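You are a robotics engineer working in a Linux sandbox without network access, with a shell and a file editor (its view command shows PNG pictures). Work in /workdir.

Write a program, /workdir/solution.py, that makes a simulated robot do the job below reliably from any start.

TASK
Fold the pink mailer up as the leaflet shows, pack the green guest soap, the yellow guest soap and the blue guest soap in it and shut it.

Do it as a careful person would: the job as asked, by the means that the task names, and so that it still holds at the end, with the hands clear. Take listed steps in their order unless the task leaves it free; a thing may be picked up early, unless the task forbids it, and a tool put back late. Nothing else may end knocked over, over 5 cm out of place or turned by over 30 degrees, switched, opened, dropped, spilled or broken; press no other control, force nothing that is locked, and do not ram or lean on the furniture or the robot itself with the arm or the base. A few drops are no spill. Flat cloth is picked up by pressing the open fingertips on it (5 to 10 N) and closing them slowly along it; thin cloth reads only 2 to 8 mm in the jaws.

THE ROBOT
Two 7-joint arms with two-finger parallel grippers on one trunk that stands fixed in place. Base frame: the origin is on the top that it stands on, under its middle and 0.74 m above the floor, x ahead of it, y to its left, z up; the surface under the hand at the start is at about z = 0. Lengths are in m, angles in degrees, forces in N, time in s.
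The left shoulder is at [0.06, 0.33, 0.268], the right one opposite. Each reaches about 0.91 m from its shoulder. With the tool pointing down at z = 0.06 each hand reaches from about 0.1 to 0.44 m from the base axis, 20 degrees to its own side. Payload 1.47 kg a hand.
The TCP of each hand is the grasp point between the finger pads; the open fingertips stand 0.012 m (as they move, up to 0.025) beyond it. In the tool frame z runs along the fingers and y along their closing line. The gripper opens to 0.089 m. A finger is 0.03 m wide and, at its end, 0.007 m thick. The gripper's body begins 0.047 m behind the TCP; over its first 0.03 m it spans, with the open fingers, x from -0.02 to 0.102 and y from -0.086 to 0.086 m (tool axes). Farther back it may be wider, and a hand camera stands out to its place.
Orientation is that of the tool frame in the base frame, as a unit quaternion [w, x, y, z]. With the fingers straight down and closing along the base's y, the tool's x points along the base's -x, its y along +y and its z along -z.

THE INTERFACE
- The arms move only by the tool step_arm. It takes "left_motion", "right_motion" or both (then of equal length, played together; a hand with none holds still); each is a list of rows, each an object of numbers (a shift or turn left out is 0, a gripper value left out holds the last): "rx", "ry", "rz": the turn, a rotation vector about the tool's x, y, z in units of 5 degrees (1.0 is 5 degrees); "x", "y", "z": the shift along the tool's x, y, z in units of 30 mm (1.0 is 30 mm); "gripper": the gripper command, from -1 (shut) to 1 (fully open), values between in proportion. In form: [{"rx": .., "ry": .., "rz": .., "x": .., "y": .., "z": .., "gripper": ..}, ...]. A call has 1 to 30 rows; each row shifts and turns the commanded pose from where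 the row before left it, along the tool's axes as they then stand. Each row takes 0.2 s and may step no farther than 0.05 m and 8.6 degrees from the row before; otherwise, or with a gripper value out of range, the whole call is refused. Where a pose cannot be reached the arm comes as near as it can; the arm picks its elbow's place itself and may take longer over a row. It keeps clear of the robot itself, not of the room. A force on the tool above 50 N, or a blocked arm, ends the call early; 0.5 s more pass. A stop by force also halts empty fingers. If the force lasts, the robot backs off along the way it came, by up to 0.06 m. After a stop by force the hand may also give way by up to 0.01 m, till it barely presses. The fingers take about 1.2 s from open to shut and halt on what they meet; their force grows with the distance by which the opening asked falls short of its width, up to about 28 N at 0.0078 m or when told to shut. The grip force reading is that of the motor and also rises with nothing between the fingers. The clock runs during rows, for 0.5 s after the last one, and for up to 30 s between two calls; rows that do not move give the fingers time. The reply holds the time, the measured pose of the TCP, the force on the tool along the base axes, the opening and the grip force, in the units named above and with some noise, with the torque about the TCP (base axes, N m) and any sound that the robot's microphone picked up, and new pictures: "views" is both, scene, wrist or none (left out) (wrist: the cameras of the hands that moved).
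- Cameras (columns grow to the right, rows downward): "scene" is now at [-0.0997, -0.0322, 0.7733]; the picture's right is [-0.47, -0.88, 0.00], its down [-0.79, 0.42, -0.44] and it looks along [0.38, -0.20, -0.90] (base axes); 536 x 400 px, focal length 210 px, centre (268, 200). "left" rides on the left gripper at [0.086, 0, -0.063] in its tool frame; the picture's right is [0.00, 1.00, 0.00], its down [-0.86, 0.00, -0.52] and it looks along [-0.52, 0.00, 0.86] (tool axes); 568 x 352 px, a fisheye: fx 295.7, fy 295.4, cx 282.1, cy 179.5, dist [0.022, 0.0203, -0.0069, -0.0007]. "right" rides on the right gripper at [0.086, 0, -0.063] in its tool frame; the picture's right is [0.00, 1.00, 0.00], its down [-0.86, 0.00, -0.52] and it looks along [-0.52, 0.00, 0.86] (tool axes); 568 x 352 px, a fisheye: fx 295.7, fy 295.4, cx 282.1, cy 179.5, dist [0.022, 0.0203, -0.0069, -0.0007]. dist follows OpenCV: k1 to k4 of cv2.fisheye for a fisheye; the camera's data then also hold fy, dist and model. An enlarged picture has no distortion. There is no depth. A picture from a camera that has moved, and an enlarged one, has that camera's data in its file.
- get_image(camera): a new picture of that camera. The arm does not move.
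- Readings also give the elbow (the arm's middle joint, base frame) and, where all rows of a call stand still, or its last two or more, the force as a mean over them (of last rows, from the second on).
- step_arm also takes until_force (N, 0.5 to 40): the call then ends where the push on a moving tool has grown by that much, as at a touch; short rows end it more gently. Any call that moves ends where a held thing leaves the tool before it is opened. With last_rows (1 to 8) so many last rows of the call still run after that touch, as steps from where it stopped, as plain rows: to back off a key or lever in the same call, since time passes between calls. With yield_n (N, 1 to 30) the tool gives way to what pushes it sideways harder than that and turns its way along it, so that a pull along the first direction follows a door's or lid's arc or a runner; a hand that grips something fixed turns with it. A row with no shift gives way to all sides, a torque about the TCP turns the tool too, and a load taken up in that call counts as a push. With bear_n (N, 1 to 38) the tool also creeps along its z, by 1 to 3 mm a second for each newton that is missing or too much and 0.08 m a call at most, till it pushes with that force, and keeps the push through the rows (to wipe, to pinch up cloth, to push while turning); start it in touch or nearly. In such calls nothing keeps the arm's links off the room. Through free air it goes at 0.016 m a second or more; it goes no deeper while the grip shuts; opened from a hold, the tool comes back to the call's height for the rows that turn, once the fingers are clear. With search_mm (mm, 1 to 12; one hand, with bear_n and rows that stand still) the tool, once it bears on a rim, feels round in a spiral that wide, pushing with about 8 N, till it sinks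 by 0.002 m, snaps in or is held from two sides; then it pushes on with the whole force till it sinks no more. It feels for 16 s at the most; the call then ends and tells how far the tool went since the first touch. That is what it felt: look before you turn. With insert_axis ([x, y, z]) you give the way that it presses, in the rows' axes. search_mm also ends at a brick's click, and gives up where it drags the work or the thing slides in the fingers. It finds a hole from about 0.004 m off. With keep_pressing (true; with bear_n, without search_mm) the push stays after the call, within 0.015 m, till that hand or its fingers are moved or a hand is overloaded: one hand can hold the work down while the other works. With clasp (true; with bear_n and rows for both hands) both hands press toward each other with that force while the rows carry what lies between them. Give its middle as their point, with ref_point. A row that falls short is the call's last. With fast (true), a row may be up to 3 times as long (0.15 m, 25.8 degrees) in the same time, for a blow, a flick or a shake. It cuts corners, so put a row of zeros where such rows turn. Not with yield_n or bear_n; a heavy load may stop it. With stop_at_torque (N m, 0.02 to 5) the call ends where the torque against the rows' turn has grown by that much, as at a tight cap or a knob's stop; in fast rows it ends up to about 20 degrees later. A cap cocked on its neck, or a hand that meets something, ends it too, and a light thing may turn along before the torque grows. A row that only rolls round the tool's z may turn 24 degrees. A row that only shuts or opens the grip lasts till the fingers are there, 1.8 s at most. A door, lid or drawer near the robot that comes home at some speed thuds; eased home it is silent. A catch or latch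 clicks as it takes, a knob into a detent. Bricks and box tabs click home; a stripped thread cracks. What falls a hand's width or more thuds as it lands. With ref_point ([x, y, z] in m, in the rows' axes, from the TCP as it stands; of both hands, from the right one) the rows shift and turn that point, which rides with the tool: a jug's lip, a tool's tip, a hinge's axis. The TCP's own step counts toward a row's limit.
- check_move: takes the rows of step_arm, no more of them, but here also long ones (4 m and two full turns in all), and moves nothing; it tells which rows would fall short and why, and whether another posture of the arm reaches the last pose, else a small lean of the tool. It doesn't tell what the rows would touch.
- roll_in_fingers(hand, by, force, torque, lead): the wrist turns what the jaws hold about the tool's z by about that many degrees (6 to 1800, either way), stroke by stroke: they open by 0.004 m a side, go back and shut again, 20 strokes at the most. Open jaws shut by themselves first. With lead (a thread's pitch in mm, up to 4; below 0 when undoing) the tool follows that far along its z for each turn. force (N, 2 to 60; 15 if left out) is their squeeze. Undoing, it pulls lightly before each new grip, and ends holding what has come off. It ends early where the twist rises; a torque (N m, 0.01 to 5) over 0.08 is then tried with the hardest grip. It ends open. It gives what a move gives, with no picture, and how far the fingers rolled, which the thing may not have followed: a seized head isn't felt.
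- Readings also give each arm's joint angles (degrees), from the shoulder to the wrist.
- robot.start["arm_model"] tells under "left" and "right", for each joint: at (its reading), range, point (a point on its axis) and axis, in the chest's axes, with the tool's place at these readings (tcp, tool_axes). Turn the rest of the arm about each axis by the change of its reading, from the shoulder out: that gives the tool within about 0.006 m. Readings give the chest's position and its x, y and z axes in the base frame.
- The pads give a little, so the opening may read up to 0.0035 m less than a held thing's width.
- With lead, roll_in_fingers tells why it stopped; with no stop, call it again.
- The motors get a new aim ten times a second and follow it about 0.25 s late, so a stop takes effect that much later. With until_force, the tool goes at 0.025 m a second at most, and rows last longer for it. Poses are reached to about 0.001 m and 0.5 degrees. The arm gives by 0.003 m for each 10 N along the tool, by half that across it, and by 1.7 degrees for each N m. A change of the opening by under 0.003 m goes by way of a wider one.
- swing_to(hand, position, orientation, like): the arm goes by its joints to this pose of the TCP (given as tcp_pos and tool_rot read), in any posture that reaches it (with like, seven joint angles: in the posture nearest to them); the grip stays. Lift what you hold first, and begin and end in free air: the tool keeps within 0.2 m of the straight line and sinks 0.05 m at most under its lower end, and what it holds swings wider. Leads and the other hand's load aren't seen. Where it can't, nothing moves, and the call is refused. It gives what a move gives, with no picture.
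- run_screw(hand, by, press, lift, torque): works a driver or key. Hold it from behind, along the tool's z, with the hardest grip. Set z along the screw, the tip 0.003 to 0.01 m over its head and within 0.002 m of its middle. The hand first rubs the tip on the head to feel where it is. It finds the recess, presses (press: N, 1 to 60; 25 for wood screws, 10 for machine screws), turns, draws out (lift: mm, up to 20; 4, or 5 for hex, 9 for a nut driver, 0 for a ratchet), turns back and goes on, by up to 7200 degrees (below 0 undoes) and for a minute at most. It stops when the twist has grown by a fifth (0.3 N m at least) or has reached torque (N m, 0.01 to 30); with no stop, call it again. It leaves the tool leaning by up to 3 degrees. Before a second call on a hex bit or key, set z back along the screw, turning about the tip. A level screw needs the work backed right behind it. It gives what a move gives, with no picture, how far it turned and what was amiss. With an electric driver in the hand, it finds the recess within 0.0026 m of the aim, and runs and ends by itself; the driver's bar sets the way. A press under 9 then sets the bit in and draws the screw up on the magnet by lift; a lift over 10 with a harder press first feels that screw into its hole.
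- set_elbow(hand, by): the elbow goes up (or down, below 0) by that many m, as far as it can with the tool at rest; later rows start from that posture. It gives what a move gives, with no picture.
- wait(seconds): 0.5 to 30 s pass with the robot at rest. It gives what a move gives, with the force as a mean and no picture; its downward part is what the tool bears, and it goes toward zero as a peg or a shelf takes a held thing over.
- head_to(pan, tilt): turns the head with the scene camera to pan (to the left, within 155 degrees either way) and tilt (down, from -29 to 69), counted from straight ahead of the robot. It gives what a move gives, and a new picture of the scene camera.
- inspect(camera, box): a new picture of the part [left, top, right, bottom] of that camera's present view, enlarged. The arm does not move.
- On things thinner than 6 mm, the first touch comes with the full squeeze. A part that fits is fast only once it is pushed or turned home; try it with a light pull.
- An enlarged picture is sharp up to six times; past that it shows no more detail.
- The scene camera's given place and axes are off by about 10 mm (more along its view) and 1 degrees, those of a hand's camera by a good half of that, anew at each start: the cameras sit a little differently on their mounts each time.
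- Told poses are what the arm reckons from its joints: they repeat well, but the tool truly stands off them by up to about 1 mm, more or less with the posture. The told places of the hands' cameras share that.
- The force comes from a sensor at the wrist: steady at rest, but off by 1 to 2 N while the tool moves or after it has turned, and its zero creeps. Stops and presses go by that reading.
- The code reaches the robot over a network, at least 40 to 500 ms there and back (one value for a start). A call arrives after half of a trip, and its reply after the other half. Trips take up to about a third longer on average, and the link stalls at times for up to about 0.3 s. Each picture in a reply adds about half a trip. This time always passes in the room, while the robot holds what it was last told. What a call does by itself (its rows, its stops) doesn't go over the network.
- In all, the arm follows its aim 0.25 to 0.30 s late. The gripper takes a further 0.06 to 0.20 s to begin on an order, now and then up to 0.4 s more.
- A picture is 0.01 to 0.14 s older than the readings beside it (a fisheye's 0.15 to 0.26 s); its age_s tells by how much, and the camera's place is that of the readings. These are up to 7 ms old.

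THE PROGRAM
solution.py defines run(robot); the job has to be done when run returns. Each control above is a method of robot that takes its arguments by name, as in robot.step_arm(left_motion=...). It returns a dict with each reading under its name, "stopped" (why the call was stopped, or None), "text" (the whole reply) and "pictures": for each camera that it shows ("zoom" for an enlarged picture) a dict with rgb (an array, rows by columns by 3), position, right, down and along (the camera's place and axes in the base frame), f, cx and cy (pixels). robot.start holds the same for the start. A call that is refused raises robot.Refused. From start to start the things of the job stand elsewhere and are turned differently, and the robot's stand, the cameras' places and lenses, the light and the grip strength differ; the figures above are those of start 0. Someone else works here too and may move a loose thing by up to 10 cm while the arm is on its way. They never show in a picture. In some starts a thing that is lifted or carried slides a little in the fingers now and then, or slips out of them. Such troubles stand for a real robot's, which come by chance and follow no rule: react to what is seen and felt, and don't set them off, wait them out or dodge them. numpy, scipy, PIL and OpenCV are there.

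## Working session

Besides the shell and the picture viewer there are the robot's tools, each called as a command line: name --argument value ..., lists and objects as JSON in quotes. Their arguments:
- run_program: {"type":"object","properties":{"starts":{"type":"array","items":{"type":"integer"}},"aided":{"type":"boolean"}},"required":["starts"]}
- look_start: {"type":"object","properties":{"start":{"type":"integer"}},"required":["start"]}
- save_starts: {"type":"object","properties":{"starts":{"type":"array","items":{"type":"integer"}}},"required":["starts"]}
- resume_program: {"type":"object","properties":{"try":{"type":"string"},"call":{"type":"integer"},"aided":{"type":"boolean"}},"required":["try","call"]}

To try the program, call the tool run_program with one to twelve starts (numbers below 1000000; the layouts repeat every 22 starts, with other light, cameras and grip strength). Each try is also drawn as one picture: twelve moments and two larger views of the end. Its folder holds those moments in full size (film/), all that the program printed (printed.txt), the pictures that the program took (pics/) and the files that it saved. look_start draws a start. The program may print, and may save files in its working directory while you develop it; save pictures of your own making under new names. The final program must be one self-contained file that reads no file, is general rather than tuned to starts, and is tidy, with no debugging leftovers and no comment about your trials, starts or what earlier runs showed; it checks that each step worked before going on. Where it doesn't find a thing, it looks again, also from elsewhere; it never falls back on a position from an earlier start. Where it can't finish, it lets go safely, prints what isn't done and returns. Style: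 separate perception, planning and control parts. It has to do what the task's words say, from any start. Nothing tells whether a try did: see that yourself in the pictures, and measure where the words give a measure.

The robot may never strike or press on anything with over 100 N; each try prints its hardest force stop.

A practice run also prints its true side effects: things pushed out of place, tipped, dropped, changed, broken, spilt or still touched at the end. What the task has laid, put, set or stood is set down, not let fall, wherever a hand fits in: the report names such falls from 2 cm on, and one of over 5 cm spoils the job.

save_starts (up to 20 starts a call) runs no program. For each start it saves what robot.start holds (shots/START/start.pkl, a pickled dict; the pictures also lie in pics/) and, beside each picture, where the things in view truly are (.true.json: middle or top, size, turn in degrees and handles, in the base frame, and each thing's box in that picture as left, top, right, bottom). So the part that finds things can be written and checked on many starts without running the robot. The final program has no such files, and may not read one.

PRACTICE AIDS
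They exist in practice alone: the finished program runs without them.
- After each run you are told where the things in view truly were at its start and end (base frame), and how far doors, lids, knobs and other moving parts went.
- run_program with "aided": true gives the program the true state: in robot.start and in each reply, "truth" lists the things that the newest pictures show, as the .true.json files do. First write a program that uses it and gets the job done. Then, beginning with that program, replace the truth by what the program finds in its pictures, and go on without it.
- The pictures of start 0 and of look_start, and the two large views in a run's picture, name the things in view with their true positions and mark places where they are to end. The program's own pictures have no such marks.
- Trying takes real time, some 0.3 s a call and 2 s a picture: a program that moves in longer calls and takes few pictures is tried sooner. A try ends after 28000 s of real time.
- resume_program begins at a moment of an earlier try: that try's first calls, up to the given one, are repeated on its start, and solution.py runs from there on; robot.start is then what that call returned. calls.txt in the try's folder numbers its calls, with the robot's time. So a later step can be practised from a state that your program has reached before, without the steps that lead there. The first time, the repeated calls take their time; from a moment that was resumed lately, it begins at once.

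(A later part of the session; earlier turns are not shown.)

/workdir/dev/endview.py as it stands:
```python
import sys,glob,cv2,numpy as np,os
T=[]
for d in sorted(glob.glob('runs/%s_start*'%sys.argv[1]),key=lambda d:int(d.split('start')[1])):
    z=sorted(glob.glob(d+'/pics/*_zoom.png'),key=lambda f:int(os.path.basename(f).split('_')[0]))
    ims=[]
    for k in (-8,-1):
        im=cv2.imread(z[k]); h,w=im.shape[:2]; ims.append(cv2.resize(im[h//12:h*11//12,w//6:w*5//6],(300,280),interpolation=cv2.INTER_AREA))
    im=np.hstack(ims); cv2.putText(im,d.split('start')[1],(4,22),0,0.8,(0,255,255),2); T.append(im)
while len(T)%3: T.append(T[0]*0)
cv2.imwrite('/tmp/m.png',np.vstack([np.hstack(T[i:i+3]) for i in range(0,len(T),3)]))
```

run_program --starts '[112,113,114,115,116,117,118,119,120,121]'

```text
start 112: the program ran to its end; ended at 2211 s after 859 calls; force stops 0; side effects: none; picture: runs/129_start112/film.png
truly, at the start (base frame, m): pink mailer middle [0.126, -0.131, 0.002], turned -96.0 degrees; green guest soap middle [0.252, 0.125, 0.01], turned -144.0 degrees; pink mailer inside top [0.13, -0.131, 0.003], turned -96.0 degrees; yellow guest soap middle [0.136, 0.158, 0.01], turned -82.0 degrees; blue guest soap middle [0.264, -0.462, 0.01], turned 91.0 degrees; mailer leaflet middle [0.496, -0.241, 0.133], turned -100.0 degrees; pink mailer tuck flap middle [0.352, -0.154, 0.002], turned to -0.0 degrees (shut 90.0, open 0.0); pink mailer left lid wing middle [0.292, -0.036, 0.002], turned to 0.0 degrees (shut 90.0, open 0.0); pink mailer right lid wing middle [0.269, -0.257, 0.002], turned to 0.0 degrees (shut 90.0, open 0.0); pink mailer lid middle [0.279, -0.147, 0.002], turned to -0.0 degrees (shut 90.0, open 0.0); pink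 mailer right back ear middle [0.189, -0.26, 0.002], turned to 0.0 degrees (shut 90.0, open 0.0); coffee soap bar middle [0.378, 0.23, 0.029], turned -92.0 degrees; pink mailer right inner wall middle [0.106, -0.319, 0.002], turned to 0.0 degrees (shut 90.0, open 0.0); pink mailer left back ear middle [0.215, -0.017, 0.002], turned to 0.0 degrees (shut 90.0, open 0.0); pink mailer right wall top middle [0.109, -0.29, 0.002], turned to 0.0 degrees (shut 90.0, open 0.0); pink mailer back wall middle [0.203, -0.139, 0.002], turned to -0.0 degrees (shut 90.0, open 0.0)
truly, at the end (base frame, m): pink mailer middle [0.287, -0.148, 0.002], turned -91.0 degrees; pink mailer right wall top middle [0.286, -0.248, 0.054], turned to 91.2 degrees (shut 90.0, open 0.0); pink mailer lid middle [0.288, -0.148, 0.053], turned to 89.8 degrees (shut 90.0, open 0.0); pink mailer right lid wing middle [0.286, -0.238, 0.035], turned to 96.7 degrees (shut 90.0, open 0.0); pink mailer right inner wall middle [0.286, -0.244, 0.029], turned to 88.0 degrees (shut 90.0, open 0.0); pink mailer right outer wall middle [0.286, -0.251, 0.028], turned to 89.5 degrees (shut 90.0, open 0.0); mailer leaflet middle [0.496, -0.241, 0.133], turned -100.0 degrees; coffee soap bar middle [0.378, 0.23, 0.029], turned -92.0 degrees; pink mailer back wall middle [0.338, -0.148, 0.028], turned to 91.4 degrees (shut 90.0, open 0.0); pink mailer tuck flap middle [0.239, -0.147, 0.029], turned to 89.7 degrees (shut 90.0, open 0.0); pink mailer front wall middle [0.236, -0.147, 0.028], turned to 89.0 degrees (shut 90.0, open 0.0); pink mailer left wall top middle [0.289, -0.048, 0.055], turned to 86.3 degrees (shut 90.0, open 0.0); pink mailer left lid wing middle [0.289, -0.057, 0.034], turned to 94.5 degrees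 (shut 90.0, open 0.0); pink mailer left inner wall middle [0.289, -0.051, 0.029], turned to 93.0 degrees (shut 90.0, open 0.0); pink mailer left outer wall middle [0.289, -0.044, 0.028], turned to 89.5 degrees (shut 90.0, open 0.0); pink mailer left front ear middle [0.259, -0.047, 0.027], turned to 89.8 degrees (shut 90.0, open 0.0)
truly, parts that move: pink mailer tuck flap turns from 90 (shut) to 0 (open) degrees: -0 at the start, -0.3 to 114.9 on the way, 89.7 at the end; pink mailer left lid wing turns from 90 (shut) to 0 (open) degrees: 0 at the start, 0 to 160.9 on the way, 94.5 at the end; pink mailer right lid wing turns from 90 (shut) to 0 (open) degrees: 0 at the start, 0 to 164.9 on the way, 96.7 at the end; pink mailer lid turns from 90 (shut) to 0 (open) degrees: -0 at the start, -0 to 89.9 on the way, 89.8 at the end; pink mailer right back ear turns from 90 (shut) to 0 (open) degrees: 0 at the start, -11.7 to 168.4 on the way, 89.7 at the end; pink mailer right inner wall turns from 90 (shut) to 0 (open) degrees: 0 at the start, 0 to 109.2 on the way, 88 at the end; pink mailer left back ear turns from 90 (shut) to 0 (open) degrees: 0 at the start, -25.3 to 164.7 on the way, 89.4 at the end; pink mailer right wall top turns from 90 (shut) to 0 (open) degrees: 0 at the start, 0 to 94.7 on the way, 91.2 at the end
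pack one: the blue soap is no longer where it was
The mailer is folded, packed and shut.

start 113: the program ran to its end; ended at 2565 s after 970 calls; force stops 0; side effects: none; picture: runs/129_start113/film.png
truly, at the start (base frame, m): pink mailer middle [0.146, 0.171, 0.002], turned 92.0 degrees; green guest soap middle [0.164, -0.28, 0.01], turned -13.0 degrees; pink mailer inside top [0.142, 0.171, 0.003], turned 92.0 degrees; yellow guest soap middle [0.148, -0.144, 0.01], turned 175.0 degrees; blue guest soap middle [0.097, 0.501, 0.01], turned -23.0 degrees; pink mailer left front ear middle [0.228, 0.052, 0.002], turned to -0.0 degrees (shut 90.0, open 0.0); pink mailer right front ear middle [0.217, 0.296, 0.002], turned to -0.0 degrees (shut 90.0, open 0.0); pink mailer right inner wall middle [0.138, 0.359, 0.002], turned to 0.0 degrees (shut 90.0, open 0.0); pink mailer front wall middle [0.224, 0.174, 0.002], turned to 0.0 degrees (shut 90.0, open 0.0)
truly, at the end (base frame, m): pink mailer middle [0.265, 0.151, 0.002], turned -88.0 degrees; pink mailer left wall top middle [0.262, 0.251, 0.055], turned to 84.7 degrees (shut 90.0, open 0.0); pink mailer lid middle [0.266, 0.151, 0.054], turned to 89.3 degrees (shut 90.0, open 0.0); pink mailer left lid wing middle [0.262, 0.243, 0.035], turned to 90.5 degrees (shut 90.0, open 0.0); pink mailer left inner wall middle [0.262, 0.247, 0.029], turned to 94.5 degrees (shut 90.0, open 0.0); pink mailer left outer wall middle [0.262, 0.254, 0.028], turned to 89.5 degrees (shut 90.0, open 0.0); pink mailer back wall middle [0.316, 0.153, 0.028], turned to 91.4 degrees (shut 90.0, open 0.0); pink mailer tuck flap middle [0.216, 0.149, 0.03], turned to 90.2 degrees (shut 90.0, open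 0.0); pink mailer front wall middle [0.213, 0.149, 0.028], turned to 88.6 degrees (shut 90.0, open 0.0); pink mailer right wall top middle [0.269, 0.051, 0.055], turned to 86.3 degrees (shut 90.0, open 0.0); pink mailer right lid wing middle [0.268, 0.061, 0.035], turned to 94.8 degrees (shut 90.0, open 0.0); pink mailer right inner wall middle [0.268, 0.055, 0.029], turned to 92.9 degrees (shut 90.0, open 0.0); pink mailer right outer wall middle [0.269, 0.047, 0.028], turned to 89.5 degrees (shut 90.0, open 0.0); pink mailer right front ear middle [0.239, 0.05, 0.027], turned to 89.8 degrees (shut 90.0, open 0.0)
truly, parts that move: pink mailer left front ear turns from 90 (shut) to 0 (open) degrees: -0 at the start, -26.1 to 169.3 on the way, 89.4 at the end; pink mailer right front ear turns from 90 (shut) to 0 (open) degrees: -0 at the start, -26.1 to 169.5 on the way, 89.8 at the end; pink mailer right inner wall turns from 90 (shut) to 0 (open) degrees: 0 at the start, 0 to 108.2 on the way, 92.9 at the end; pink mailer front wall turns from 90 (shut) to 0 (open) degrees: 0 at the start, -0.1 to 145.5 on the way, 88.6 at the end; pink mailer right outer wall turns from 90 (shut) to 0 (open) degrees: -0 at the start, -0 to 90.8 on the way, 89.5 at the end; pink mailer right wall top turns from 90 (shut) to 0 (open) degrees: 0 at the start, -0.4 to 94 on the way, 86.3 at the end; pink mailer back wall turns from 90 (shut) to 0 (open) degrees: -0 at the start, -0 to 146.5 on the way, 91.4 at the end; pink mailer right back ear turns from 90 (shut) to 0 (open) degrees: 0 at the start, -24.7 to 165.8 on the way, 89.4 at the end
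pack one: stopped in row 23 (left hand): the held thing left the tool; the commanded pose is now the measured one
The mailer is folded, packed and shut.

start 114: the program ran to its end; ended at 1937 s after 828 calls; force stops 0; side effects: none; picture: runs/129_start114/film.png
truly, at the start (base frame, m): pink mailer middle [0.107, 0.146, 0.002], turned -87.0 degrees; green guest soap middle [0.26, 0.403, 0.01], turned -145.0 degrees; pink mailer inside top [0.111, 0.146, 0.003], turned -87.0 degrees; yellow guest soap middle [0.159, 0.479, 0.01], turned 163.0 degrees; blue guest soap middle [0.11, -0.174, 0.01], turned -45.0 degrees; mailer leaflet middle [0.484, 0.214, 0.133], turned -82.0 degrees; pink mailer right lid wing middle [0.268, 0.044, 0.002], turned to 0.0 degrees (shut 90.0, open 0.0); pink mailer tuck flap middle [0.334, 0.159, 0.002], turned to -0.0 degrees (shut 90.0, open 0.0); pink mailer lid middle [0.261, 0.155, 0.002], turned to -0.0 degrees (shut 90.0, open 0.0); pink mailer right back ear middle [0.19, 0.028, 0.002], turned to 0.0 degrees (shut 90.0, open 0.0); pink mailer back wall middle [0.185, 0.151, 0.002], turned to -0.0 degrees (shut 90.0, open 0.0); pink mailer left lid wing middle [0.255, 0.266, 0.002], turned to 0.0 degrees (shut 90.0, open 0.0); pink mailer right outer wall middle [0.114, 0.016, 0.002], turned to -0.0 degrees (shut 90.0, open 0.0); pink mailer right wall top middle [0.116, -0.013, 0.002], turned to 0.0 degrees (shut 90.0, open 0.0); pink mailer right inner wall middle [0.117, -0.042, 0.002], turned to 0.0 degrees (shut 90.0, open 0.0)
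truly, at the end (base frame, m): pink mailer middle [0.287, 0.148, 0.002], turned -89.0 degrees; pink mailer left wall top middle [0.286, 0.248, 0.055], turned to 84.6 degrees (shut 90.0, open 0.0); pink mailer lid middle [0.287, 0.148, 0.053], turned to 89.9 degrees (shut 90.0, open 0.0); pink mailer left lid wing middle [0.286, 0.238, 0.034], turned to 96.1 degrees (shut 90.0, open 0.0); mailer leaflet middle [0.484, 0.214, 0.133], turned -82.0 degrees; pink mailer left inner wall middle [0.286, 0.245, 0.029], turned to 94.6 degrees (shut 90.0, open 0.0); pink mailer left outer wall middle [0.286, 0.252, 0.028], turned to 89.5 degrees (shut 90.0, open 0.0); pink mailer back wall middle [0.338, 0.149, 0.028], turned to 91.4 degrees (shut 90.0, open 0.0); pink mailer tuck flap middle [0.238, 0.148, 0.029], turned to 89.6 degrees (shut 90.0, open 0.0); pink mailer front wall middle [0.235, 0.148, 0.028], turned to 88.7 degrees (shut 90.0, open 0.0); pink mailer right wall top middle [0.288, 0.048, 0.055], turned to 86.3 degrees (shut 90.0, open 0.0); pink mailer right lid wing middle [0.288, 0.057, 0.034], turned to 92.0 degrees (shut 90.0, open 0.0); pink mailer right inner wall middle [0.288, 0.052, 0.029], turned to 92.9 degrees (shut 90.0, open 0.0); pink mailer right outer wall middle [0.288, 0.045, 0.028], turned to 89.5 degrees (shut 90.0, open 0.0); pink mailer right front ear middle [0.258, 0.048, 0.027], turned to 89.8 degrees (shut 90.0, open 0.0); coffee soap bar middle [0.378, 0.53, 0.029], turned -92.0 degrees
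truly, parts that move: pink mailer right lid wing turns from 90 (shut) to 0 (open) degrees: 0 at the start, 0 to 162 on the way, 92 at the end; pink mailer tuck flap turns from 90 (shut) to 0 (open) degrees: -0 at the start, -0.4 to 116.4 on the way, 89.6 at the end; pink mailer lid turns from 90 (shut) to 0 (open) degrees: -0 at the start, -0 to 90.2 on the way, 89.9 at the end; pink mailer right back ear turns from 90 (shut) to 0 (open) degrees: 0 at the start, -24.8 to 165.8 on the way, 89.4 at the end; pink mailer back wall turns from 90 (shut) to 0 (open) degrees: -0 at the start, -0 to 146.5 on the way, 91.4 at the end; pink mailer left lid wing turns from 90 (shut) to 0 (open) degrees: 0 at the start, 0 to 164.3 on the way, 96.1 at the end; pink mailer right outer wall turns from 90 (shut) to 0 (open) degrees: -0 at the start, -0 to 90.8 on the way, 89.5 at the end; pink mailer right wall top turns from 90 (shut) to 0 (open) degrees: 0 at the start, -0.3 to 93 on the way, 86.3 at the end
The mailer is folded, packed and shut.

start 115: the program ran to its end; ended at 2205 s after 918 calls; force stops 0; side effects: none; picture: runs/129_start115/film.png
truly, at the start (base frame, m): pink mailer middle [0.141, -0.133, 0.002], turned 71.0 degrees; green guest soap middle [0.072, -0.49, 0.01], turned -75.0 degrees; pink mailer inside top [0.137, -0.131, 0.003], turned 71.0 degrees; yellow guest soap middle [0.227, -0.483, 0.01], turned -163.0 degrees; blue guest soap middle [0.11, 0.125, 0.01], turned -66.0 degrees; pink mailer right front ear middle [0.252, -0.041, 0.002], turned to -0.0 degrees (shut 90.0, open 0.0); pink mailer right inner wall middle [0.201, 0.046, 0.002], turned to -0.0 degrees (shut 90.0, open 0.0); pink mailer right wall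 top middle [0.192, 0.019, 0.002], turned to -0.0 degrees (shut 90.0, open 0.0); pink mailer front wall middle [0.215, -0.157, 0.002], turned to 0.0 degrees (shut 90.0, open 0.0); pink mailer right outer wall middle [0.182, -0.009, 0.002], turned to -0.0 degrees (shut 90.0, open 0.0); coffee soap bar middle [-0.128, -0.58, 0.029], turned 88.0 degrees; pink mailer right back ear middle [0.107, 0.008, 0.002], turned to 0.0 degrees (shut 90.0, open 0.0)
truly, at the end (base frame, m): pink mailer middle [0.264, -0.149, 0.002], turned -91.0 degrees; pink mailer right wall top middle [0.262, -0.249, 0.055], turned to 85.8 degrees (shut 90.0, open 0.0); pink mailer lid middle [0.265, -0.149, 0.053], turned to 90.0 degrees (shut 90.0, open 0.0); pink mailer right lid wing middle [0.262, -0.24, 0.034], turned to 92.5 degrees (shut 90.0, open 0.0); pink mailer right inner wall middle [0.262, -0.245, 0.029], turned to 93.4 degrees (shut 90.0, open 0.0); pink mailer right outer wall middle [0.262, -0.252, 0.028], turned to 89.5 degrees (shut 90.0, open 0.0); pink mailer back wall middle [0.315, -0.15, 0.028], turned to 91.4 degrees (shut 90.0, open 0.0); pink mailer tuck flap middle [0.215, -0.148, 0.029], turned to 89.5 degrees (shut 90.0, open 0.0); pink mailer front wall middle [0.212, -0.147, 0.028], turned to 88.7 degrees (shut 90.0, open 0.0); pink mailer left wall top middle [0.267, -0.049, 0.055], turned to 87.1 degrees (shut 90.0, open 0.0); pink mailer left lid wing middle [0.267, -0.057, 0.034], turned to 90.4 degrees (shut 90.0, open 0.0); pink mailer left inner wall middle [0.267, -0.052, 0.029], turned to 92.1 degrees (shut 90.0, open 0.0); pink mailer left outer wall middle [0.267, -0.045, 0.028], turned to 89.5 degrees (shut 90.0, open 0.0); pink mailer left front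 ear middle [0.237, -0.048, 0.027], turned to 89.8 degrees (shut 90.0, open 0.0)
truly, parts that move: pink mailer right front ear turns from 90 (shut) to 0 (open) degrees: -0 at the start, -25 to 170.6 on the way, 89.9 at the end; pink mailer right inner wall turns from 90 (shut) to 0 (open) degrees: -0 at the start, -0 to 109 on the way, 93.4 at the end; pink mailer right wall top turns from 90 (shut) to 0 (open) degrees: -0 at the start, -0 to 91.1 on the way, 85.8 at the end; pink mailer front wall turns from 90 (shut) to 0 (open) degrees: 0 at the start, 0 to 145.2 on the way, 88.7 at the end; pink mailer right outer wall turns from 90 (shut) to 0 (open) degrees: -0 at the start, -0.1 to 90.8 on the way, 89.5 at the end; pink mailer right back ear turns from 90 (shut) to 0 (open) degrees: 0 at the start, -25.9 to 169.8 on the way, 89.8 at the end; pink mailer left front ear turns from 90 (shut) to 0 (open) degrees: -0 at the start, -25 to 172 on the way, 89.8 at the end; pink mailer left outer wall turns from 90 (shut) to 0 (open) degrees: -0 at the start, -0 to 90.5 on the way, 89.5 at the end
The mailer is folded, packed and shut.

start 116: the program ran to its end; ended at 2313 s after 874 calls; force stops 1, the hardest at 50 N; side effects: none; picture: runs/129_start116/film.png
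truly, at the start (base frame, m): pink mailer middle [0.114, 0.103, 0.002], turned -91.0 degrees; green guest soap middle [0.22, 0.372, 0.01], turned -147.0 degrees; pink mailer inside top [0.118, 0.103, 0.003], turned -91.0 degrees; yellow guest soap middle [0.107, 0.474, 0.01], turned -109.0 degrees; blue guest soap middle [0.333, -0.16, 0.01], turned 132.0 degrees; mailer leaflet middle [0.476, 0.197, 0.133], turned -96.0 degrees; pink mailer tuck flap middle [0.341, 0.1, 0.002], turned to -0.0 degrees (shut 90.0, open 0.0); pink mailer right lid wing middle [0.267, -0.01, 0.002], turned to 0.0 degrees (shut 90.0, open 0.0); pink mailer lid middle [0.268, 0.101, 0.002], turned to -0.0 degrees (shut 90.0, open 0.0); pink mailer left lid wing middle [0.271, 0.212, 0.002], turned to 0.0 degrees (shut 90.0, open 0.0); pink mailer right back ear middle [0.188, -0.02, 0.002], turned to 0.0 degrees (shut 90.0, open 0.0); pink mailer back wall middle [0.192, 0.102, 0.002], turned to -0.0 degrees (shut 90.0, open 0.0); coffee soap bar middle [0.378, 0.53, 0.029], turned -92.0 degrees; pink mailer left back ear middle [0.192, 0.224, 0.002], turned to 0.0 degrees (shut 90.0, open 0.0); pink mailer right outer wall middle [0.112, -0.027, 0.002], turned to -0.0 degrees (shut 90.0, open 0.0); pink mailer right wall top middle [0.111, -0.057, 0.002], turned to 0.0 degrees (shut 90.0, open 0.0)
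truly, at the end (base frame, m): pink mailer middle [0.285, 0.145, 0.002], turned -89.0 degrees; pink mailer left wall top middle [0.283, 0.246, 0.055], turned to 87.1 degrees (shut 90.0, open 0.0); pink mailer lid middle [0.285, 0.145, 0.054], turned to 89.1 degrees (shut 90.0, open 0.0); pink mailer left lid wing middle [0.283, 0.236, 0.035], turned to 94.7 degrees (shut 90.0, open 0.0); mailer leaflet middle [0.476, 0.197, 0.133], turned -96.0 degrees; pink mailer left inner wall middle [0.283, 0.242, 0.029], turned to 92.1 degrees (shut 90.0, open 0.0); pink mailer left outer wall middle [0.283, 0.249, 0.028], turned to 89.5 degrees (shut 90.0, open 0.0); pink mailer back wall middle [0.335, 0.146, 0.028], turned to 91.4 degrees (shut 90.0, open 0.0); pink mailer tuck flap middle [0.236, 0.145, 0.03], turned to 90.4 degrees (shut 90.0, open 0.0); pink mailer front wall middle [0.233, 0.145, 0.028], turned to 89.0 degrees (shut 90.0, open 0.0); pink mailer right wall top middle [0.286, 0.045, 0.055], turned to 86.4 degrees (shut 90.0, open 0.0); pink mailer right lid wing middle [0.285, 0.055, 0.035], turned to 94.1 degrees (shut 90.0, open 0.0); pink mailer right inner wall middle [0.286, 0.049, 0.029], turned to 92.8 degrees (shut 90.0, open 0.0); pink mailer right outer wall middle [0.286, 0.042, 0.028], turned to 89.5 degrees (shut 90.0, open 0.0); pink mailer right front ear middle [0.256, 0.045, 0.027], turned to 89.7 degrees (shut 90.0, open 0.0); coffee soap bar middle [0.378, 0.53, 0.029], turned -92.0 degrees
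truly, parts that move: pink mailer tuck flap turns from 90 (shut) to 0 (open) degrees: -0 at the start, -0.2 to 113.9 on the way, 90.4 at the end; pink mailer right lid wing turns from 90 (shut) to 0 (open) degrees: 0 at the start, 0 to 164.6 on the way, 94.1 at the end; pink mailer lid turns from 90 (shut) to 0 (open) degrees: -0 at the start, -0 to 89.3 on the way, 89.1 at the end; pink mailer left lid wing turns from 90 (shut) to 0 (open) degrees: 0 at the start, 0 to 161.9 on the way, 94.7 at the end; pink mailer right back ear turns from 90 (shut) to 0 (open) degrees: 0 at the start, -23.8 to 166.8 on the way, 89.4 at the end; pink mailer back wall turns from 90 (shut) to 0 (open) degrees: -0 at the start, -0 to 146.2 on the way, 91.4 at the end; pink mailer left back ear turns from 90 (shut) to 0 (open) degrees: 0 at the start, -23.8 to 168.7 on the way, 89.9 at the end; pink mailer right outer wall turns from 90 (shut) to 0 (open) degrees: -0 at the start, -0 to 90.8 on the way, 89.5 at the end
lock side: stopped in row 12 (left hand): the force on the tool passed its limit at 50 N (the readings are from after the stop); the commanded pose is now the measured one
The mailer is folded, packed and shut.

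start 117: the program ran to its end; ended at 2380 s after 946 calls; force stops 0; side effects: none; picture: runs/129_start117/film.png
truly, at the start (base frame, m): pink mailer middle [0.164, -0.118, 0.002], turned 110.0 degrees; green guest soap middle [0.057, -0.512, 0.01], turned 124.0 degrees; pink mailer inside top [0.16, -0.12, 0.003], turned 110.0 degrees; yellow guest soap middle [0.176, -0.514, 0.01], turned -63.0 degrees; blue guest soap middle [0.002, 0.12, 0.01], turned -82.0 degrees; coffee soap bar middle [-0.078, -0.53, 0.029], turned 88.0 degrees; pink mailer front wall middle [0.237, -0.092, 0.002], turned to 0.0 degrees (shut 90.0, open 0.0); pink mailer left front ear middle [0.277, -0.207, 0.002], turned to -0.0 degrees (shut 90.0, open 0.0); pink mailer right front ear middle [0.194, 0.023, 0.002], turned to -0.0 degrees (shut 90.0, open 0.0)
truly, at the end (base frame, m): pink mailer middle [0.284, -0.147, 0.002], turned -91.0 degrees; pink mailer right wall top middle [0.283, -0.247, 0.055], turned to 88.1 degrees (shut 90.0, open 0.0); pink mailer lid middle [0.285, -0.147, 0.053], turned to 90.6 degrees (shut 90.0, open 0.0); pink mailer right lid wing middle [0.283, -0.237, 0.034], turned to 96.0 degrees (shut 90.0, open 0.0); pink mailer right inner wall middle [0.283, -0.243, 0.029], turned to 91.1 degrees (shut 90.0, open 0.0); pink mailer right outer wall middle [0.283, -0.251, 0.028], turned to 89.5 degrees (shut 90.0, open 0.0); pink mailer back wall middle [0.335, -0.148, 0.028], turned to 91.4 degrees (shut 90.0, open 0.0); pink mailer tuck flap middle [0.235, -0.146, 0.028], turned to 88.9 degrees (shut 90.0, open 0.0); pink mailer front wall middle [0.232, -0.146, 0.028], turned to 88.1 degrees (shut 90.0, open 0.0);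 pink mailer left wall top middle [0.286, -0.047, 0.055], turned to 86.6 degrees (shut 90.0, open 0.0); pink mailer left lid wing middle [0.286, -0.057, 0.034], turned to 95.3 degrees (shut 90.0, open 0.0); pink mailer left inner wall middle [0.286, -0.051, 0.029], turned to 92.6 degrees (shut 90.0, open 0.0); pink mailer left outer wall middle [0.286, -0.043, 0.028], turned to 89.5 degrees (shut 90.0, open 0.0); pink mailer left front ear middle [0.256, -0.047, 0.027], turned to 89.8 degrees (shut 90.0, open 0.0)
truly, parts that move: pink mailer front wall turns from 90 (shut) to 0 (open) degrees: 0 at the start, -0.8 to 145.6 on the way, 88.1 at the end; pink mailer left front ear turns from 90 (shut) to 0 (open) degrees: -0 at the start, -26.3 to 170.3 on the way, 89.8 at the end; pink mailer right front ear turns from 90 (shut) to 0 (open) degrees: -0 at the start, -26.3 to 172 on the way, 89.4 at the end; pink mailer left inner wall turns from 90 (shut) to 0 (open) degrees: 0 at the start, 0 to 108.3 on the way, 92.6 at the end; pink mailer left wall top turns from 90 (shut) to 0 (open) degrees: -0 at the start, -0.4 to 97.4 on the way, 86.6 at the end; pink mailer left outer wall turns from 90 (shut) to 0 (open) degrees: -0 at the start, -0 to 90.6 on the way, 89.5 at the end; pink mailer left back ear turns from 90 (shut) to 0 (open) degrees: 0 at the start, -27.3 to 166.6 on the way, 89.4 at the end; pink mailer left lid wing turns from 90 (shut) to 0 (open) degrees: 0 at the start, 0 to 163.5 on the way, 95.3 at the end
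The mailer is folded, packed and shut.

start 118: the program ran to its end; ended at 2192 s after 871 calls; force stops 0; side effects: none; picture: runs/129_start118/film.png
truly, at the start (base frame, m): pink mailer middle [0.124, 0.061, 0.002], turned -96.0 degrees; green guest soap middle [0.289, 0.354, 0.01], turned 83.0 degrees; pink mailer inside top [0.128, 0.06, 0.003], turned -96.0 degrees; yellow guest soap middle [0.207, 0.347, 0.01], turned 97.0 degrees; blue guest soap middle [0.171, -0.203, 0.01], turned -1.0 degrees; mailer leaflet middle [0.491, -0.082, 0.133], turned -93.0 degrees; coffee soap bar middle [0.378, 0.43, 0.029], turned -92.0 degrees; pink mailer tuck flap middle [0.35, 0.036, 0.002], turned to -0.0 degrees (shut 90.0, open 0.0); pink mailer lid middle [0.278, 0.044, 0.002], turned to -0.0 degrees (shut 90.0, open 0.0); pink mailer right lid wing middle [0.267, -0.066, 0.002], turned to 0.0 degrees (shut 90.0, open 0.0); pink mailer left lid wing middle [0.291, 0.155, 0.002], turned to 0.0 degrees (shut 90.0, open 0.0); pink mailer back wall middle [0.202, 0.052, 0.002], turned to -0.0 degrees (shut 90.0, open 0.0); pink mailer right back ear middle [0.188, -0.069, 0.002], turned to 0.0 degrees (shut 90.0, open 0.0); pink mailer left back ear middle [0.214, 0.174, 0.002], turned to 0.0 degrees (shut 90.0, open 0.0)
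truly, at the end (base frame, m): pink mailer middle [0.289, 0.153, 0.002], turned -89.0 degrees; pink mailer left wall top middle [0.286, 0.253, 0.055], turned to 85.7 degrees (shut 90.0, open 0.0); pink mailer lid middle [0.289, 0.153, 0.054], turned to 88.8 degrees (shut 90.0, open 0.0); pink mailer left lid wing middle [0.286, 0.243, 0.035], turned to 95.1 degrees (shut 90.0, open 0.0); pink mailer left inner wall middle [0.286, 0.249, 0.029], turned to 93.5 degrees (shut 90.0, open 0.0); pink mailer left outer wall middle [0.286, 0.256, 0.028], turned to 89.5 degrees (shut 90.0, open 0.0); pink mailer left front ear middle [0.255, 0.252, 0.028], turned to 89.4 degrees (shut 90.0, open 0.0); pink mailer back wall middle [0.339, 0.154, 0.028], turned to 91.4 degrees (shut 90.0, open 0.0); pink mailer tuck flap middle [0.239, 0.152, 0.031], turned to 90.4 degrees (shut 90.0, open 0.0); pink mailer front wall middle [0.235, 0.152, 0.028], turned to 86.0 degrees (shut 90.0, open 0.0); pink mailer right wall top middle [0.291, 0.053, 0.055], turned to 87.0 degrees (shut 90.0, open 0.0); mailer leaflet middle [0.491, -0.082, 0.133], turned -93.0 degrees; pink mailer right lid wing middle [0.291, 0.062, 0.035], turned to 92.1 degrees (shut 90.0, open 0.0); pink mailer right inner wall middle [0.291, 0.056, 0.029], turned to 92.2 degrees (shut 90.0, open 0.0); pink mailer right outer wall middle [0.291, 0.049, 0.028], turned to 89.5 degrees (shut 90.0, open 0.0); pink mailer right front ear middle [0.26, 0.052, 0.028], turned to 89.7 degrees (shut 90.0, open 0.0)
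truly, parts that move: pink mailer tuck flap turns from 90 (shut) to 0 (open) degrees: -0 at the start, -0.5 to 114.2 on the way, 90.4 at the end; pink mailer lid turns from 90 (shut) to 0 (open) degrees: -0 at the start, -0 to 89.2 on the way, 88.8 at the end; pink mailer right lid wing turns from 90 (shut) to 0 (open) degrees: 0 at the start, 0 to 162.8 on the way, 92.1 at the end; pink mailer left lid wing turns from 90 (shut) to 0 (open) degrees: 0 at the start, 0 to 162.3 on the way, 95.1 at the end; pink mailer back wall turns from 90 (shut) to 0 (open) degrees: -0 at the start, -0 to 145.6 on the way, 91.4 at the end; pink mailer right back ear turns from 90 (shut) to 0 (open) degrees: 0 at the start, -22.3 to 162.4 on the way, 89.4 at the end; pink mailer left back ear turns from 90 (shut) to 0 (open) degrees: 0 at the start, -22.3 to 170.2 on the way, 89.8 at the end; pink mailer left inner wall turns from 90 (shut) to 0 (open) degrees: 0 at the start, 0 to 108.9 on the way, 93.5 at the end
The mailer is folded, packed and shut.

start 119: the program ran to its end; ended at 2055 s after 849 calls; force stops 0; side effects: none; picture: runs/129_start119/film.png
truly, at the start (base frame, m): pink mailer middle [0.11, 0.151, 0.002], turned -95.0 degrees; green guest soap middle [0.214, 0.475, 0.01], turned -135.0 degrees; pink mailer inside top [0.114, 0.15, 0.003], turned -95.0 degrees; yellow guest soap middle [0.058, 0.537, 0.01], turned -12.0 degrees; blue guest soap middle [0.22, -0.076, 0.01], turned -143.0 degrees; mailer leaflet middle [0.456, 0.052, 0.133], turned -100.0 degrees; pink mailer tuck flap middle [0.336, 0.13, 0.002], turned to -0.0 degrees (shut 90.0, open 0.0); pink mailer right lid wing middle [0.254, 0.026, 0.002], turned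 to 0.0 degrees (shut 90.0, open 0.0); pink mailer lid middle [0.264, 0.136, 0.002], turned to -0.0 degrees (shut 90.0, open 0.0); pink mailer left lid wing middle [0.275, 0.247, 0.002], turned to 0.0 degrees (shut 90.0, open 0.0); pink mailer back wall middle [0.188, 0.143, 0.002], turned to -0.0 degrees (shut 90.0, open 0.0); pink mailer right back ear middle [0.175, 0.022, 0.002], turned to 0.0 degrees (shut 90.0, open 0.0); pink mailer left back ear middle [0.198, 0.265, 0.002], turned to 0.0 degrees (shut 90.0, open 0.0); pink mailer right outer wall middle [0.098, 0.021, 0.002], turned to -0.0 degrees (shut 90.0, open 0.0); pink mailer right wall top middle [0.095, -0.008, 0.002], turned to 0.0 degrees (shut 90.0, open 0.0)
truly, at the end (base frame, m): pink mailer middle [0.285, 0.148, 0.002], turned -89.0 degrees; pink mailer left wall top middle [0.283, 0.248, 0.055], turned to 85.1 degrees (shut 90.0, open 0.0); pink mailer lid middle [0.285, 0.148, 0.054], turned to 89.3 degrees (shut 90.0, open 0.0); pink mailer left lid wing middle [0.283, 0.238, 0.035], turned to 94.9 degrees (shut 90.0, open 0.0); pink mailer left inner wall middle [0.283, 0.244, 0.029], turned to 94.1 degrees (shut 90.0, open 0.0); pink mailer left outer wall middle [0.283, 0.252, 0.028], turned to 89.5 degrees (shut 90.0, open 0.0); pink mailer back wall middle [0.336, 0.149, 0.028], turned to 91.4 degrees (shut 90.0, open 0.0); pink mailer tuck flap middle [0.236, 0.147, 0.03], turned to 90.2 degrees (shut 90.0, open 0.0); pink mailer front wall middle [0.232, 0.147, 0.028], turned to 88.4 degrees (shut 90.0, open 0.0); pink mailer right wall top middle [0.287, 0.048, 0.055], turned to 87.0 degrees (shut 90.0, open 0.0); mailer leaflet middle [0.456, 0.052, 0.133], turned -100.0 degrees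; pink mailer right lid wing middle [0.286, 0.056, 0.035], turned to 91.1 degrees (shut 90.0, open 0.0); pink mailer right inner wall middle [0.286, 0.052, 0.029], turned to 92.2 degrees (shut 90.0, open 0.0); pink mailer right outer wall middle [0.287, 0.045, 0.028], turned to 89.5 degrees (shut 90.0, open 0.0); pink mailer right front ear middle [0.257, 0.048, 0.027], turned to 89.9 degrees (shut 90.0, open 0.0); coffee soap bar middle [0.378, 0.53, 0.029], turned -92.0 degrees
truly, parts that move: pink mailer tuck flap turns from 90 (shut) to 0 (open) degrees: -0 at the start, -0.3 to 115.8 on the way, 90.2 at the end; pink mailer right lid wing turns from 90 (shut) to 0 (open) degrees: 0 at the start, 0 to 162.8 on the way, 91.1 at the end; pink mailer lid turns from 90 (shut) to 0 (open) degrees: -0 at the start, -0 to 89.6 on the way, 89.3 at the end; pink mailer left lid wing turns from 90 (shut) to 0 (open) degrees: 0 at the start, 0 to 162.8 on the way, 94.9 at the end; pink mailer back wall turns from 90 (shut) to 0 (open) degrees: -0 at the start, -0 to 146.8 on the way, 91.4 at the end; pink mailer right back ear turns from 90 (shut) to 0 (open) degrees: 0 at the start, -25.7 to 166.2 on the way, 89.5 at the end; pink mailer left back ear turns from 90 (shut) to 0 (open) degrees: 0 at the start, -25.7 to 169 on the way, 89.7 at the end; pink mailer right outer wall turns from 90 (shut) to 0 (open) degrees: -0 at the start, -0 to 90.8 on the way, 89.5 at the end
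The mailer is folded, packed and shut.

start 120: the program ran to its end; ended at 2268 s after 971 calls; force stops 0; side effects: none; picture: runs/129_start120/film.png
truly, at the start (base frame, m): pink mailer middle [0.134, -0.137, 0.002], turned -95.0 degrees; green guest soap middle [0.299, 0.117, 0.01], turned -168.0 degrees; pink mailer inside top [0.138, -0.137, 0.003], turned -95.0 degrees; yellow guest soap middle [0.096, 0.17, 0.01], turned -83.0 degrees; blue guest soap middle [0.257, -0.416, 0.01], turned -81.0 degrees; mailer leaflet middle [0.491, -0.228, 0.133], turned -89.0 degrees; pink mailer right lid wing middle [0.279, -0.261, 0.002], turned to 0.0 degrees (shut 90.0, open 0.0); pink mailer left lid wing middle [0.298, -0.04, 0.002], turned to 0.0 degrees (shut 90.0, open 0.0); pink mailer tuck flap middle [0.361, -0.157, 0.002], turned to -0.0 degrees (shut 90.0, open 0.0); pink mailer lid middle [0.288, -0.15, 0.002], turned to -0.0 degrees (shut 90.0, open 0.0); pink mailer right back ear middle [0.2, -0.265, 0.002], turned to 0.0 degrees (shut 90.0, open 0.0); coffee soap bar middle [0.378, 0.23, 0.029], turned -92.0 degrees; pink mailer left back ear middle [0.221, -0.022, 0.002], turned to 0.0 degrees (shut 90.0, open 0.0); pink mailer right inner wall middle [0.118, -0.325, 0.002], turned to 0.0 degrees (shut 90.0, open 0.0); pink mailer back wall middle [0.212, -0.144, 0.002], turned to -0.0 degrees (shut 90.0, open 0.0); pink mailer right wall top middle [0.121, -0.296, 0.002], turned to 0.0 degrees (shut 90.0, open 0.0)
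truly, at the end (base frame, m): pink mailer middle [0.285, -0.145, 0.002], turned -91.0 degrees; pink mailer right wall top middle [0.284, -0.245, 0.055], turned to 84.7 degrees (shut 90.0, open 0.0); pink mailer lid middle [0.285, -0.145, 0.053], turned to 90.1 degrees (shut 90.0, open 0.0); pink mailer right lid wing middle [0.284, -0.235, 0.034], turned to 95.2 degrees (shut 90.0, open 0.0); pink mailer right inner wall middle [0.284, -0.242, 0.029], turned to 94.5 degrees (shut 90.0, open 0.0); pink mailer right outer wall middle [0.284, -0.249, 0.028], turned to 89.5 degrees (shut 90.0, open 0.0); mailer leaflet middle [0.491, -0.228, 0.133], turned -89.0 degrees; coffee soap bar middle [0.378, 0.23, 0.029], turned -92.0 degrees; pink mailer back wall middle [0.336, -0.146, 0.028], turned to 91.4 degrees (shut 90.0, open 0.0); pink mailer tuck flap middle [0.236, -0.145, 0.029], turned to 89.4 degrees (shut 90.0, open 0.0); pink mailer front wall middle [0.233, -0.145, 0.028], turned to 88.6 degrees (shut 90.0, open 0.0); pink mailer left wall top middle [0.286, -0.045, 0.055], turned to 86.5 degrees (shut 90.0, open 0.0); pink mailer left lid wing middle [0.286, -0.055, 0.034], turned to 94.4 degrees (shut 90.0, open 0.0); pink mailer left inner wall middle [0.286, -0.049, 0.029], turned to 92.7 degrees (shut 90.0, open 0.0); pink mailer left outer wall middle [0.286, -0.042, 0.028], turned to 89.5 degrees (shut 90.0, open 0.0); pink mailer left front ear middle [0.256, -0.045, 0.027], turned to 89.8 degrees (shut 90.0, open 0.0)
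truly, parts that move: pink mailer right lid wing turns from 90 (shut) to 0 (open) degrees: 0 at the start, 0 to 163.4 on the way, 95.2 at the end; pink mailer left lid wing turns from 90 (shut) to 0 (open) degrees: 0 at the start, 0 to 163.8 on the way, 94.4 at the end; pink mailer tuck flap turns from 90 (shut) to 0 (open) degrees: -0 at the start, -0.3 to 115.8 on the way, 89.4 at the end; pink mailer lid turns from 90 (shut) to 0 (open) degrees: -0 at the start, -0 to 90.4 on the way, 90.1 at the end; pink mailer right back ear turns from 90 (shut) to 0 (open) degrees: 0 at the start, -11.5 to 168 on the way, 89.8 at the end; pink mailer left back ear turns from 90 (shut) to 0 (open) degrees: 0 at the start, -24.5 to 165.7 on the way, 89.4 at the end; pink mailer right inner wall turns from 90 (shut) to 0 (open) degrees: 0 at the start, 0 to 108.7 on the way, 94.5 at the end; pink mailer back wall turns from 90 (shut) to 0 (open) degrees: -0 at the start, -0 to 146.4 on the way, 91.4 at the end
park one: the fingers did not close on the soap
The mailer is folded, packed and shut.

start 121: the program ran to its end; ended at 2107 s after 892 calls; force stops 0; side effects: none; picture: runs/129_start121/film.png
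truly, at the start (base frame, m): pink mailer middle [0.153, -0.144, 0.002], turned -93.0 degrees; green guest soap middle [0.267, 0.063, 0.01], turned -88.0 degrees; pink mailer inside top [0.157, -0.144, 0.003], turned -93.0 degrees; yellow guest soap middle [0.094, 0.178, 0.01], turned 68.0 degrees; blue guest soap middle [0.196, -0.431, 0.01], turned -133.0 degrees; mailer leaflet middle [0.501, -0.133, 0.133], turned -91.0 degrees; pink mailer left lid wing middle [0.314, -0.041, 0.002], turned to 0.0 degrees (shut 90.0, open 0.0); pink mailer tuck flap middle [0.38, -0.155, 0.002], turned to -0.0 degrees (shut 90.0, open 0.0); pink mailer lid middle [0.308, -0.152, 0.002], turned to -0.0 degrees (shut 90.0, open 0.0); pink mailer left back ear middle [0.236, -0.026, 0.002], turned to 0.0 degrees (shut 90.0, open 0.0); pink mailer back wall middle [0.231, -0.148, 0.002], turned to -0.0 degrees (shut 90.0, open 0.0); pink mailer right lid wing middle [0.303, -0.263, 0.002], turned to 0.0 degrees (shut 90.0, open 0.0); pink mailer left outer wall middle [0.16, -0.014, 0.002], turned to -0.0 degrees (shut 90.0, open 0.0); pink mailer left wall top middle [0.162, 0.016, 0.002], turned to -0.0 degrees (shut 90.0, open 0.0); coffee soap bar middle [0.378, 0.23, 0.029], turned -92.0 degrees; pink mailer left inner wall middle [0.163, 0.045, 0.002], turned to 0.0 degrees (shut 90.0, open 0.0)
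truly, at the end (base frame, m): pink mailer middle [0.286, -0.147, 0.002], turned -90.0 degrees; pink mailer right wall top middle [0.286, -0.247, 0.055], turned to 87.1 degrees (shut 90.0, open 0.0); pink mailer lid middle [0.286, -0.147, 0.054], turned to 89.0 degrees (shut 90.0, open 0.0); pink mailer right lid wing middle [0.286, -0.237, 0.035], turned to 96.1 degrees (shut 90.0, open 0.0); pink mailer right inner wall middle [0.286, -0.243, 0.029], turned to 92.1 degrees (shut 90.0, open 0.0); pink mailer right outer wall middle [0.286, -0.25, 0.028], turned to 89.5 degrees (shut 90.0, open 0.0); pink mailer right front ear middle [0.256, -0.247, 0.028], turned to 89.4 degrees (shut 90.0, open 0.0); coffee soap bar middle [0.379, 0.233, 0.029], turned -89.0 degrees; pink mailer back wall middle [0.337, -0.147, 0.028], turned to 91.4 degrees (shut 90.0, open 0.0); pink mailer tuck flap middle [0.237, -0.147, 0.031], turned to 90.3 degrees (shut 90.0, open 0.0); pink mailer front wall middle [0.233, -0.147, 0.028], turned to 86.8 degrees (shut 90.0, open 0.0); mailer leaflet middle [0.501, -0.133, 0.133], turned -91.0 degrees; pink mailer left wall top middle [0.286, -0.047, 0.055], turned to 87.3 degrees (shut 90.0, open 0.0); pink mailer left lid wing middle [0.286, -0.056, 0.035], turned to 92.3 degrees (shut 90.0, open 0.0); pink mailer left inner wall middle [0.286, -0.051, 0.029], turned to 91.9 degrees (shut 90.0, open 0.0); pink mailer left outer wall middle [0.286, -0.043, 0.028], turned to 89.5 degrees (shut 90.0, open 0.0)
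truly, parts that move: pink mailer left lid wing turns from 90 (shut) to 0 (open) degrees: 0 at the start, 0 to 162.8 on the way, 92.3 at the end; pink mailer tuck flap turns from 90 (shut) to 0 (open) degrees: -0 at the start, -0.2 to 116 on the way, 90.3 at the end; pink mailer lid turns from 90 (shut) to 0 (open) degrees: -0 at the start, -0 to 89.2 on the way, 89 at the end; pink mailer left back ear turns from 90 (shut) to 0 (open) degrees: 0 at the start, -22.2 to 164.9 on the way, 89.4 at the end; pink mailer back wall turns from 90 (shut) to 0 (open) degrees: -0 at the start, -0 to 145.6 on the way, 91.4 at the end; pink mailer right lid wing turns from 90 (shut) to 0 (open) degrees: 0 at the start, 0 to 164.5 on the way, 96.1 at the end; pink mailer left outer wall turns from 90 (shut) to 0 (open) degrees: -0 at the start, -0 to 90.5 on the way, 89.5 at the end; pink mailer left wall top turns from 90 (shut) to 0 (open) degrees: -0 at the start, -0.3 to 96.2 on the way, 87.3 at the end
park one: the fingers did not close on the soap
The mailer is folded, packed and shut.
```

```bash
cd /workdir; cat src/*.py | cmp - solution.py; timeout 15 python3 dev/endview.py 129
```

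```text
(no output)
```

View /tmp/m.png

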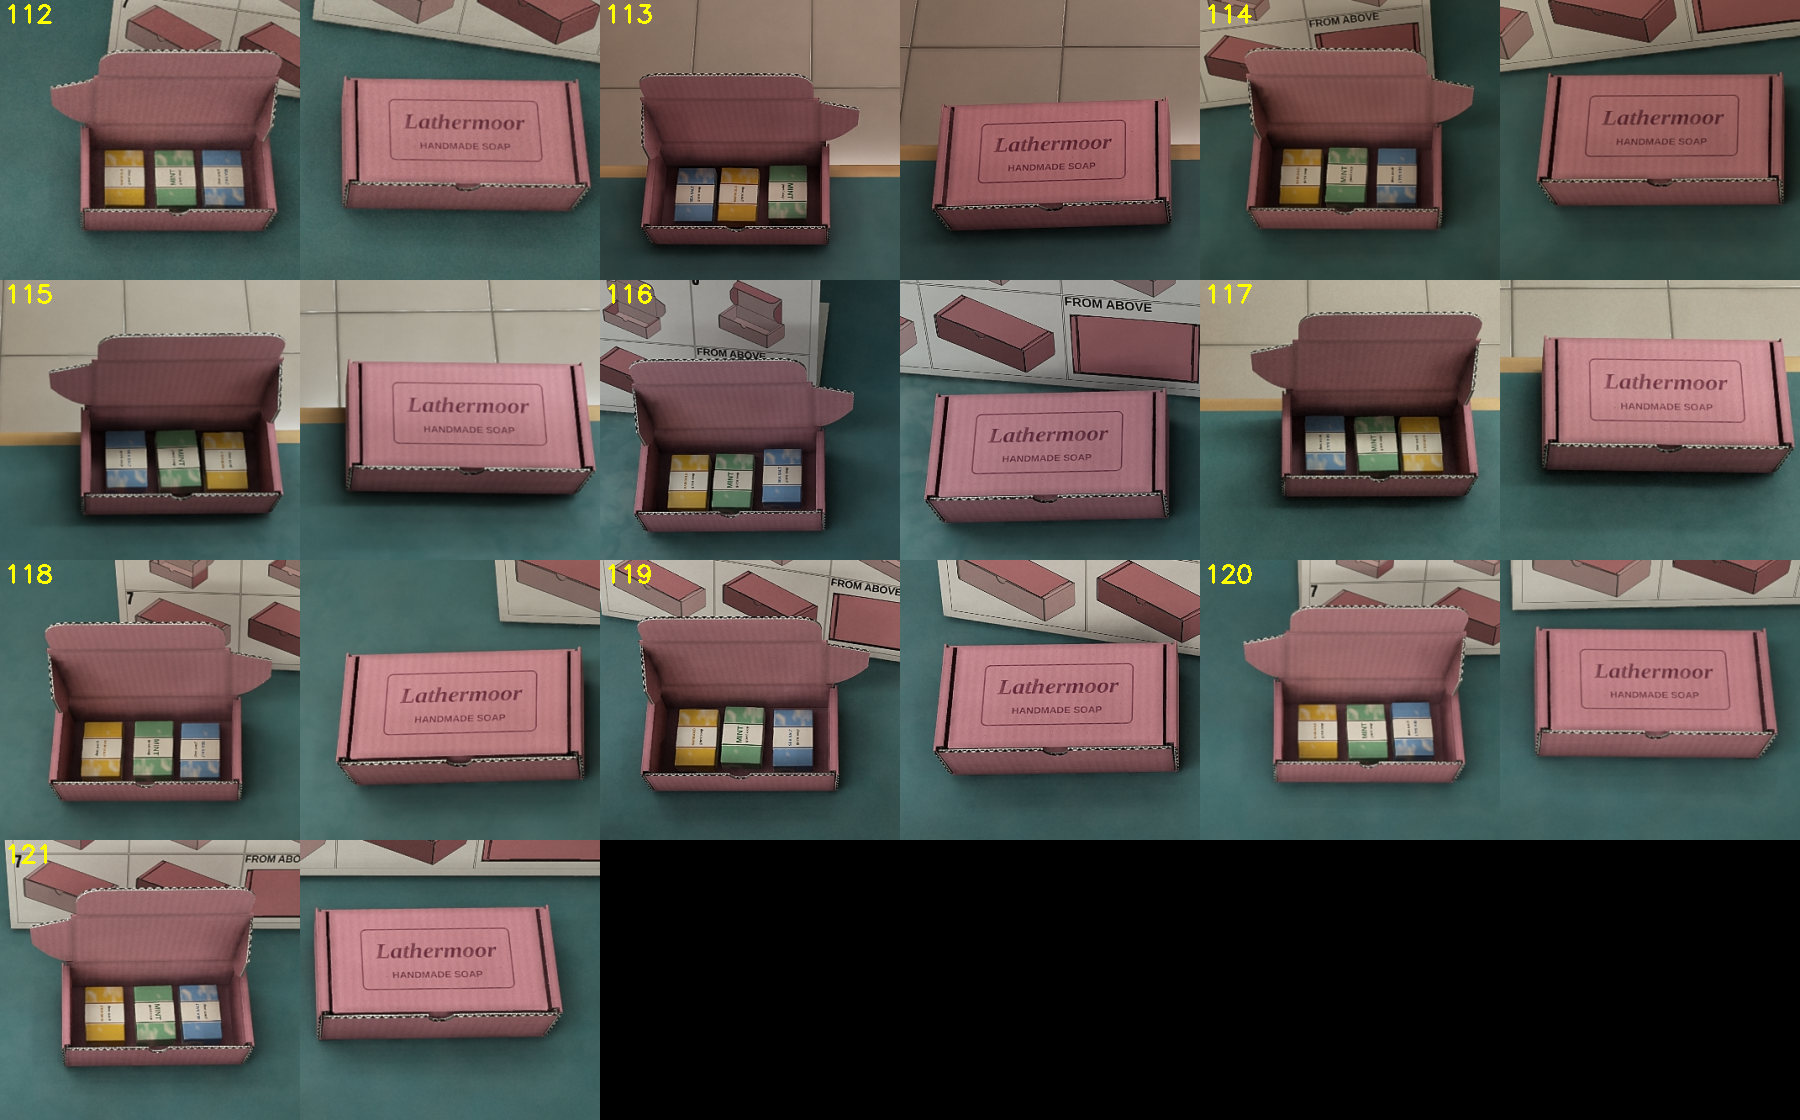

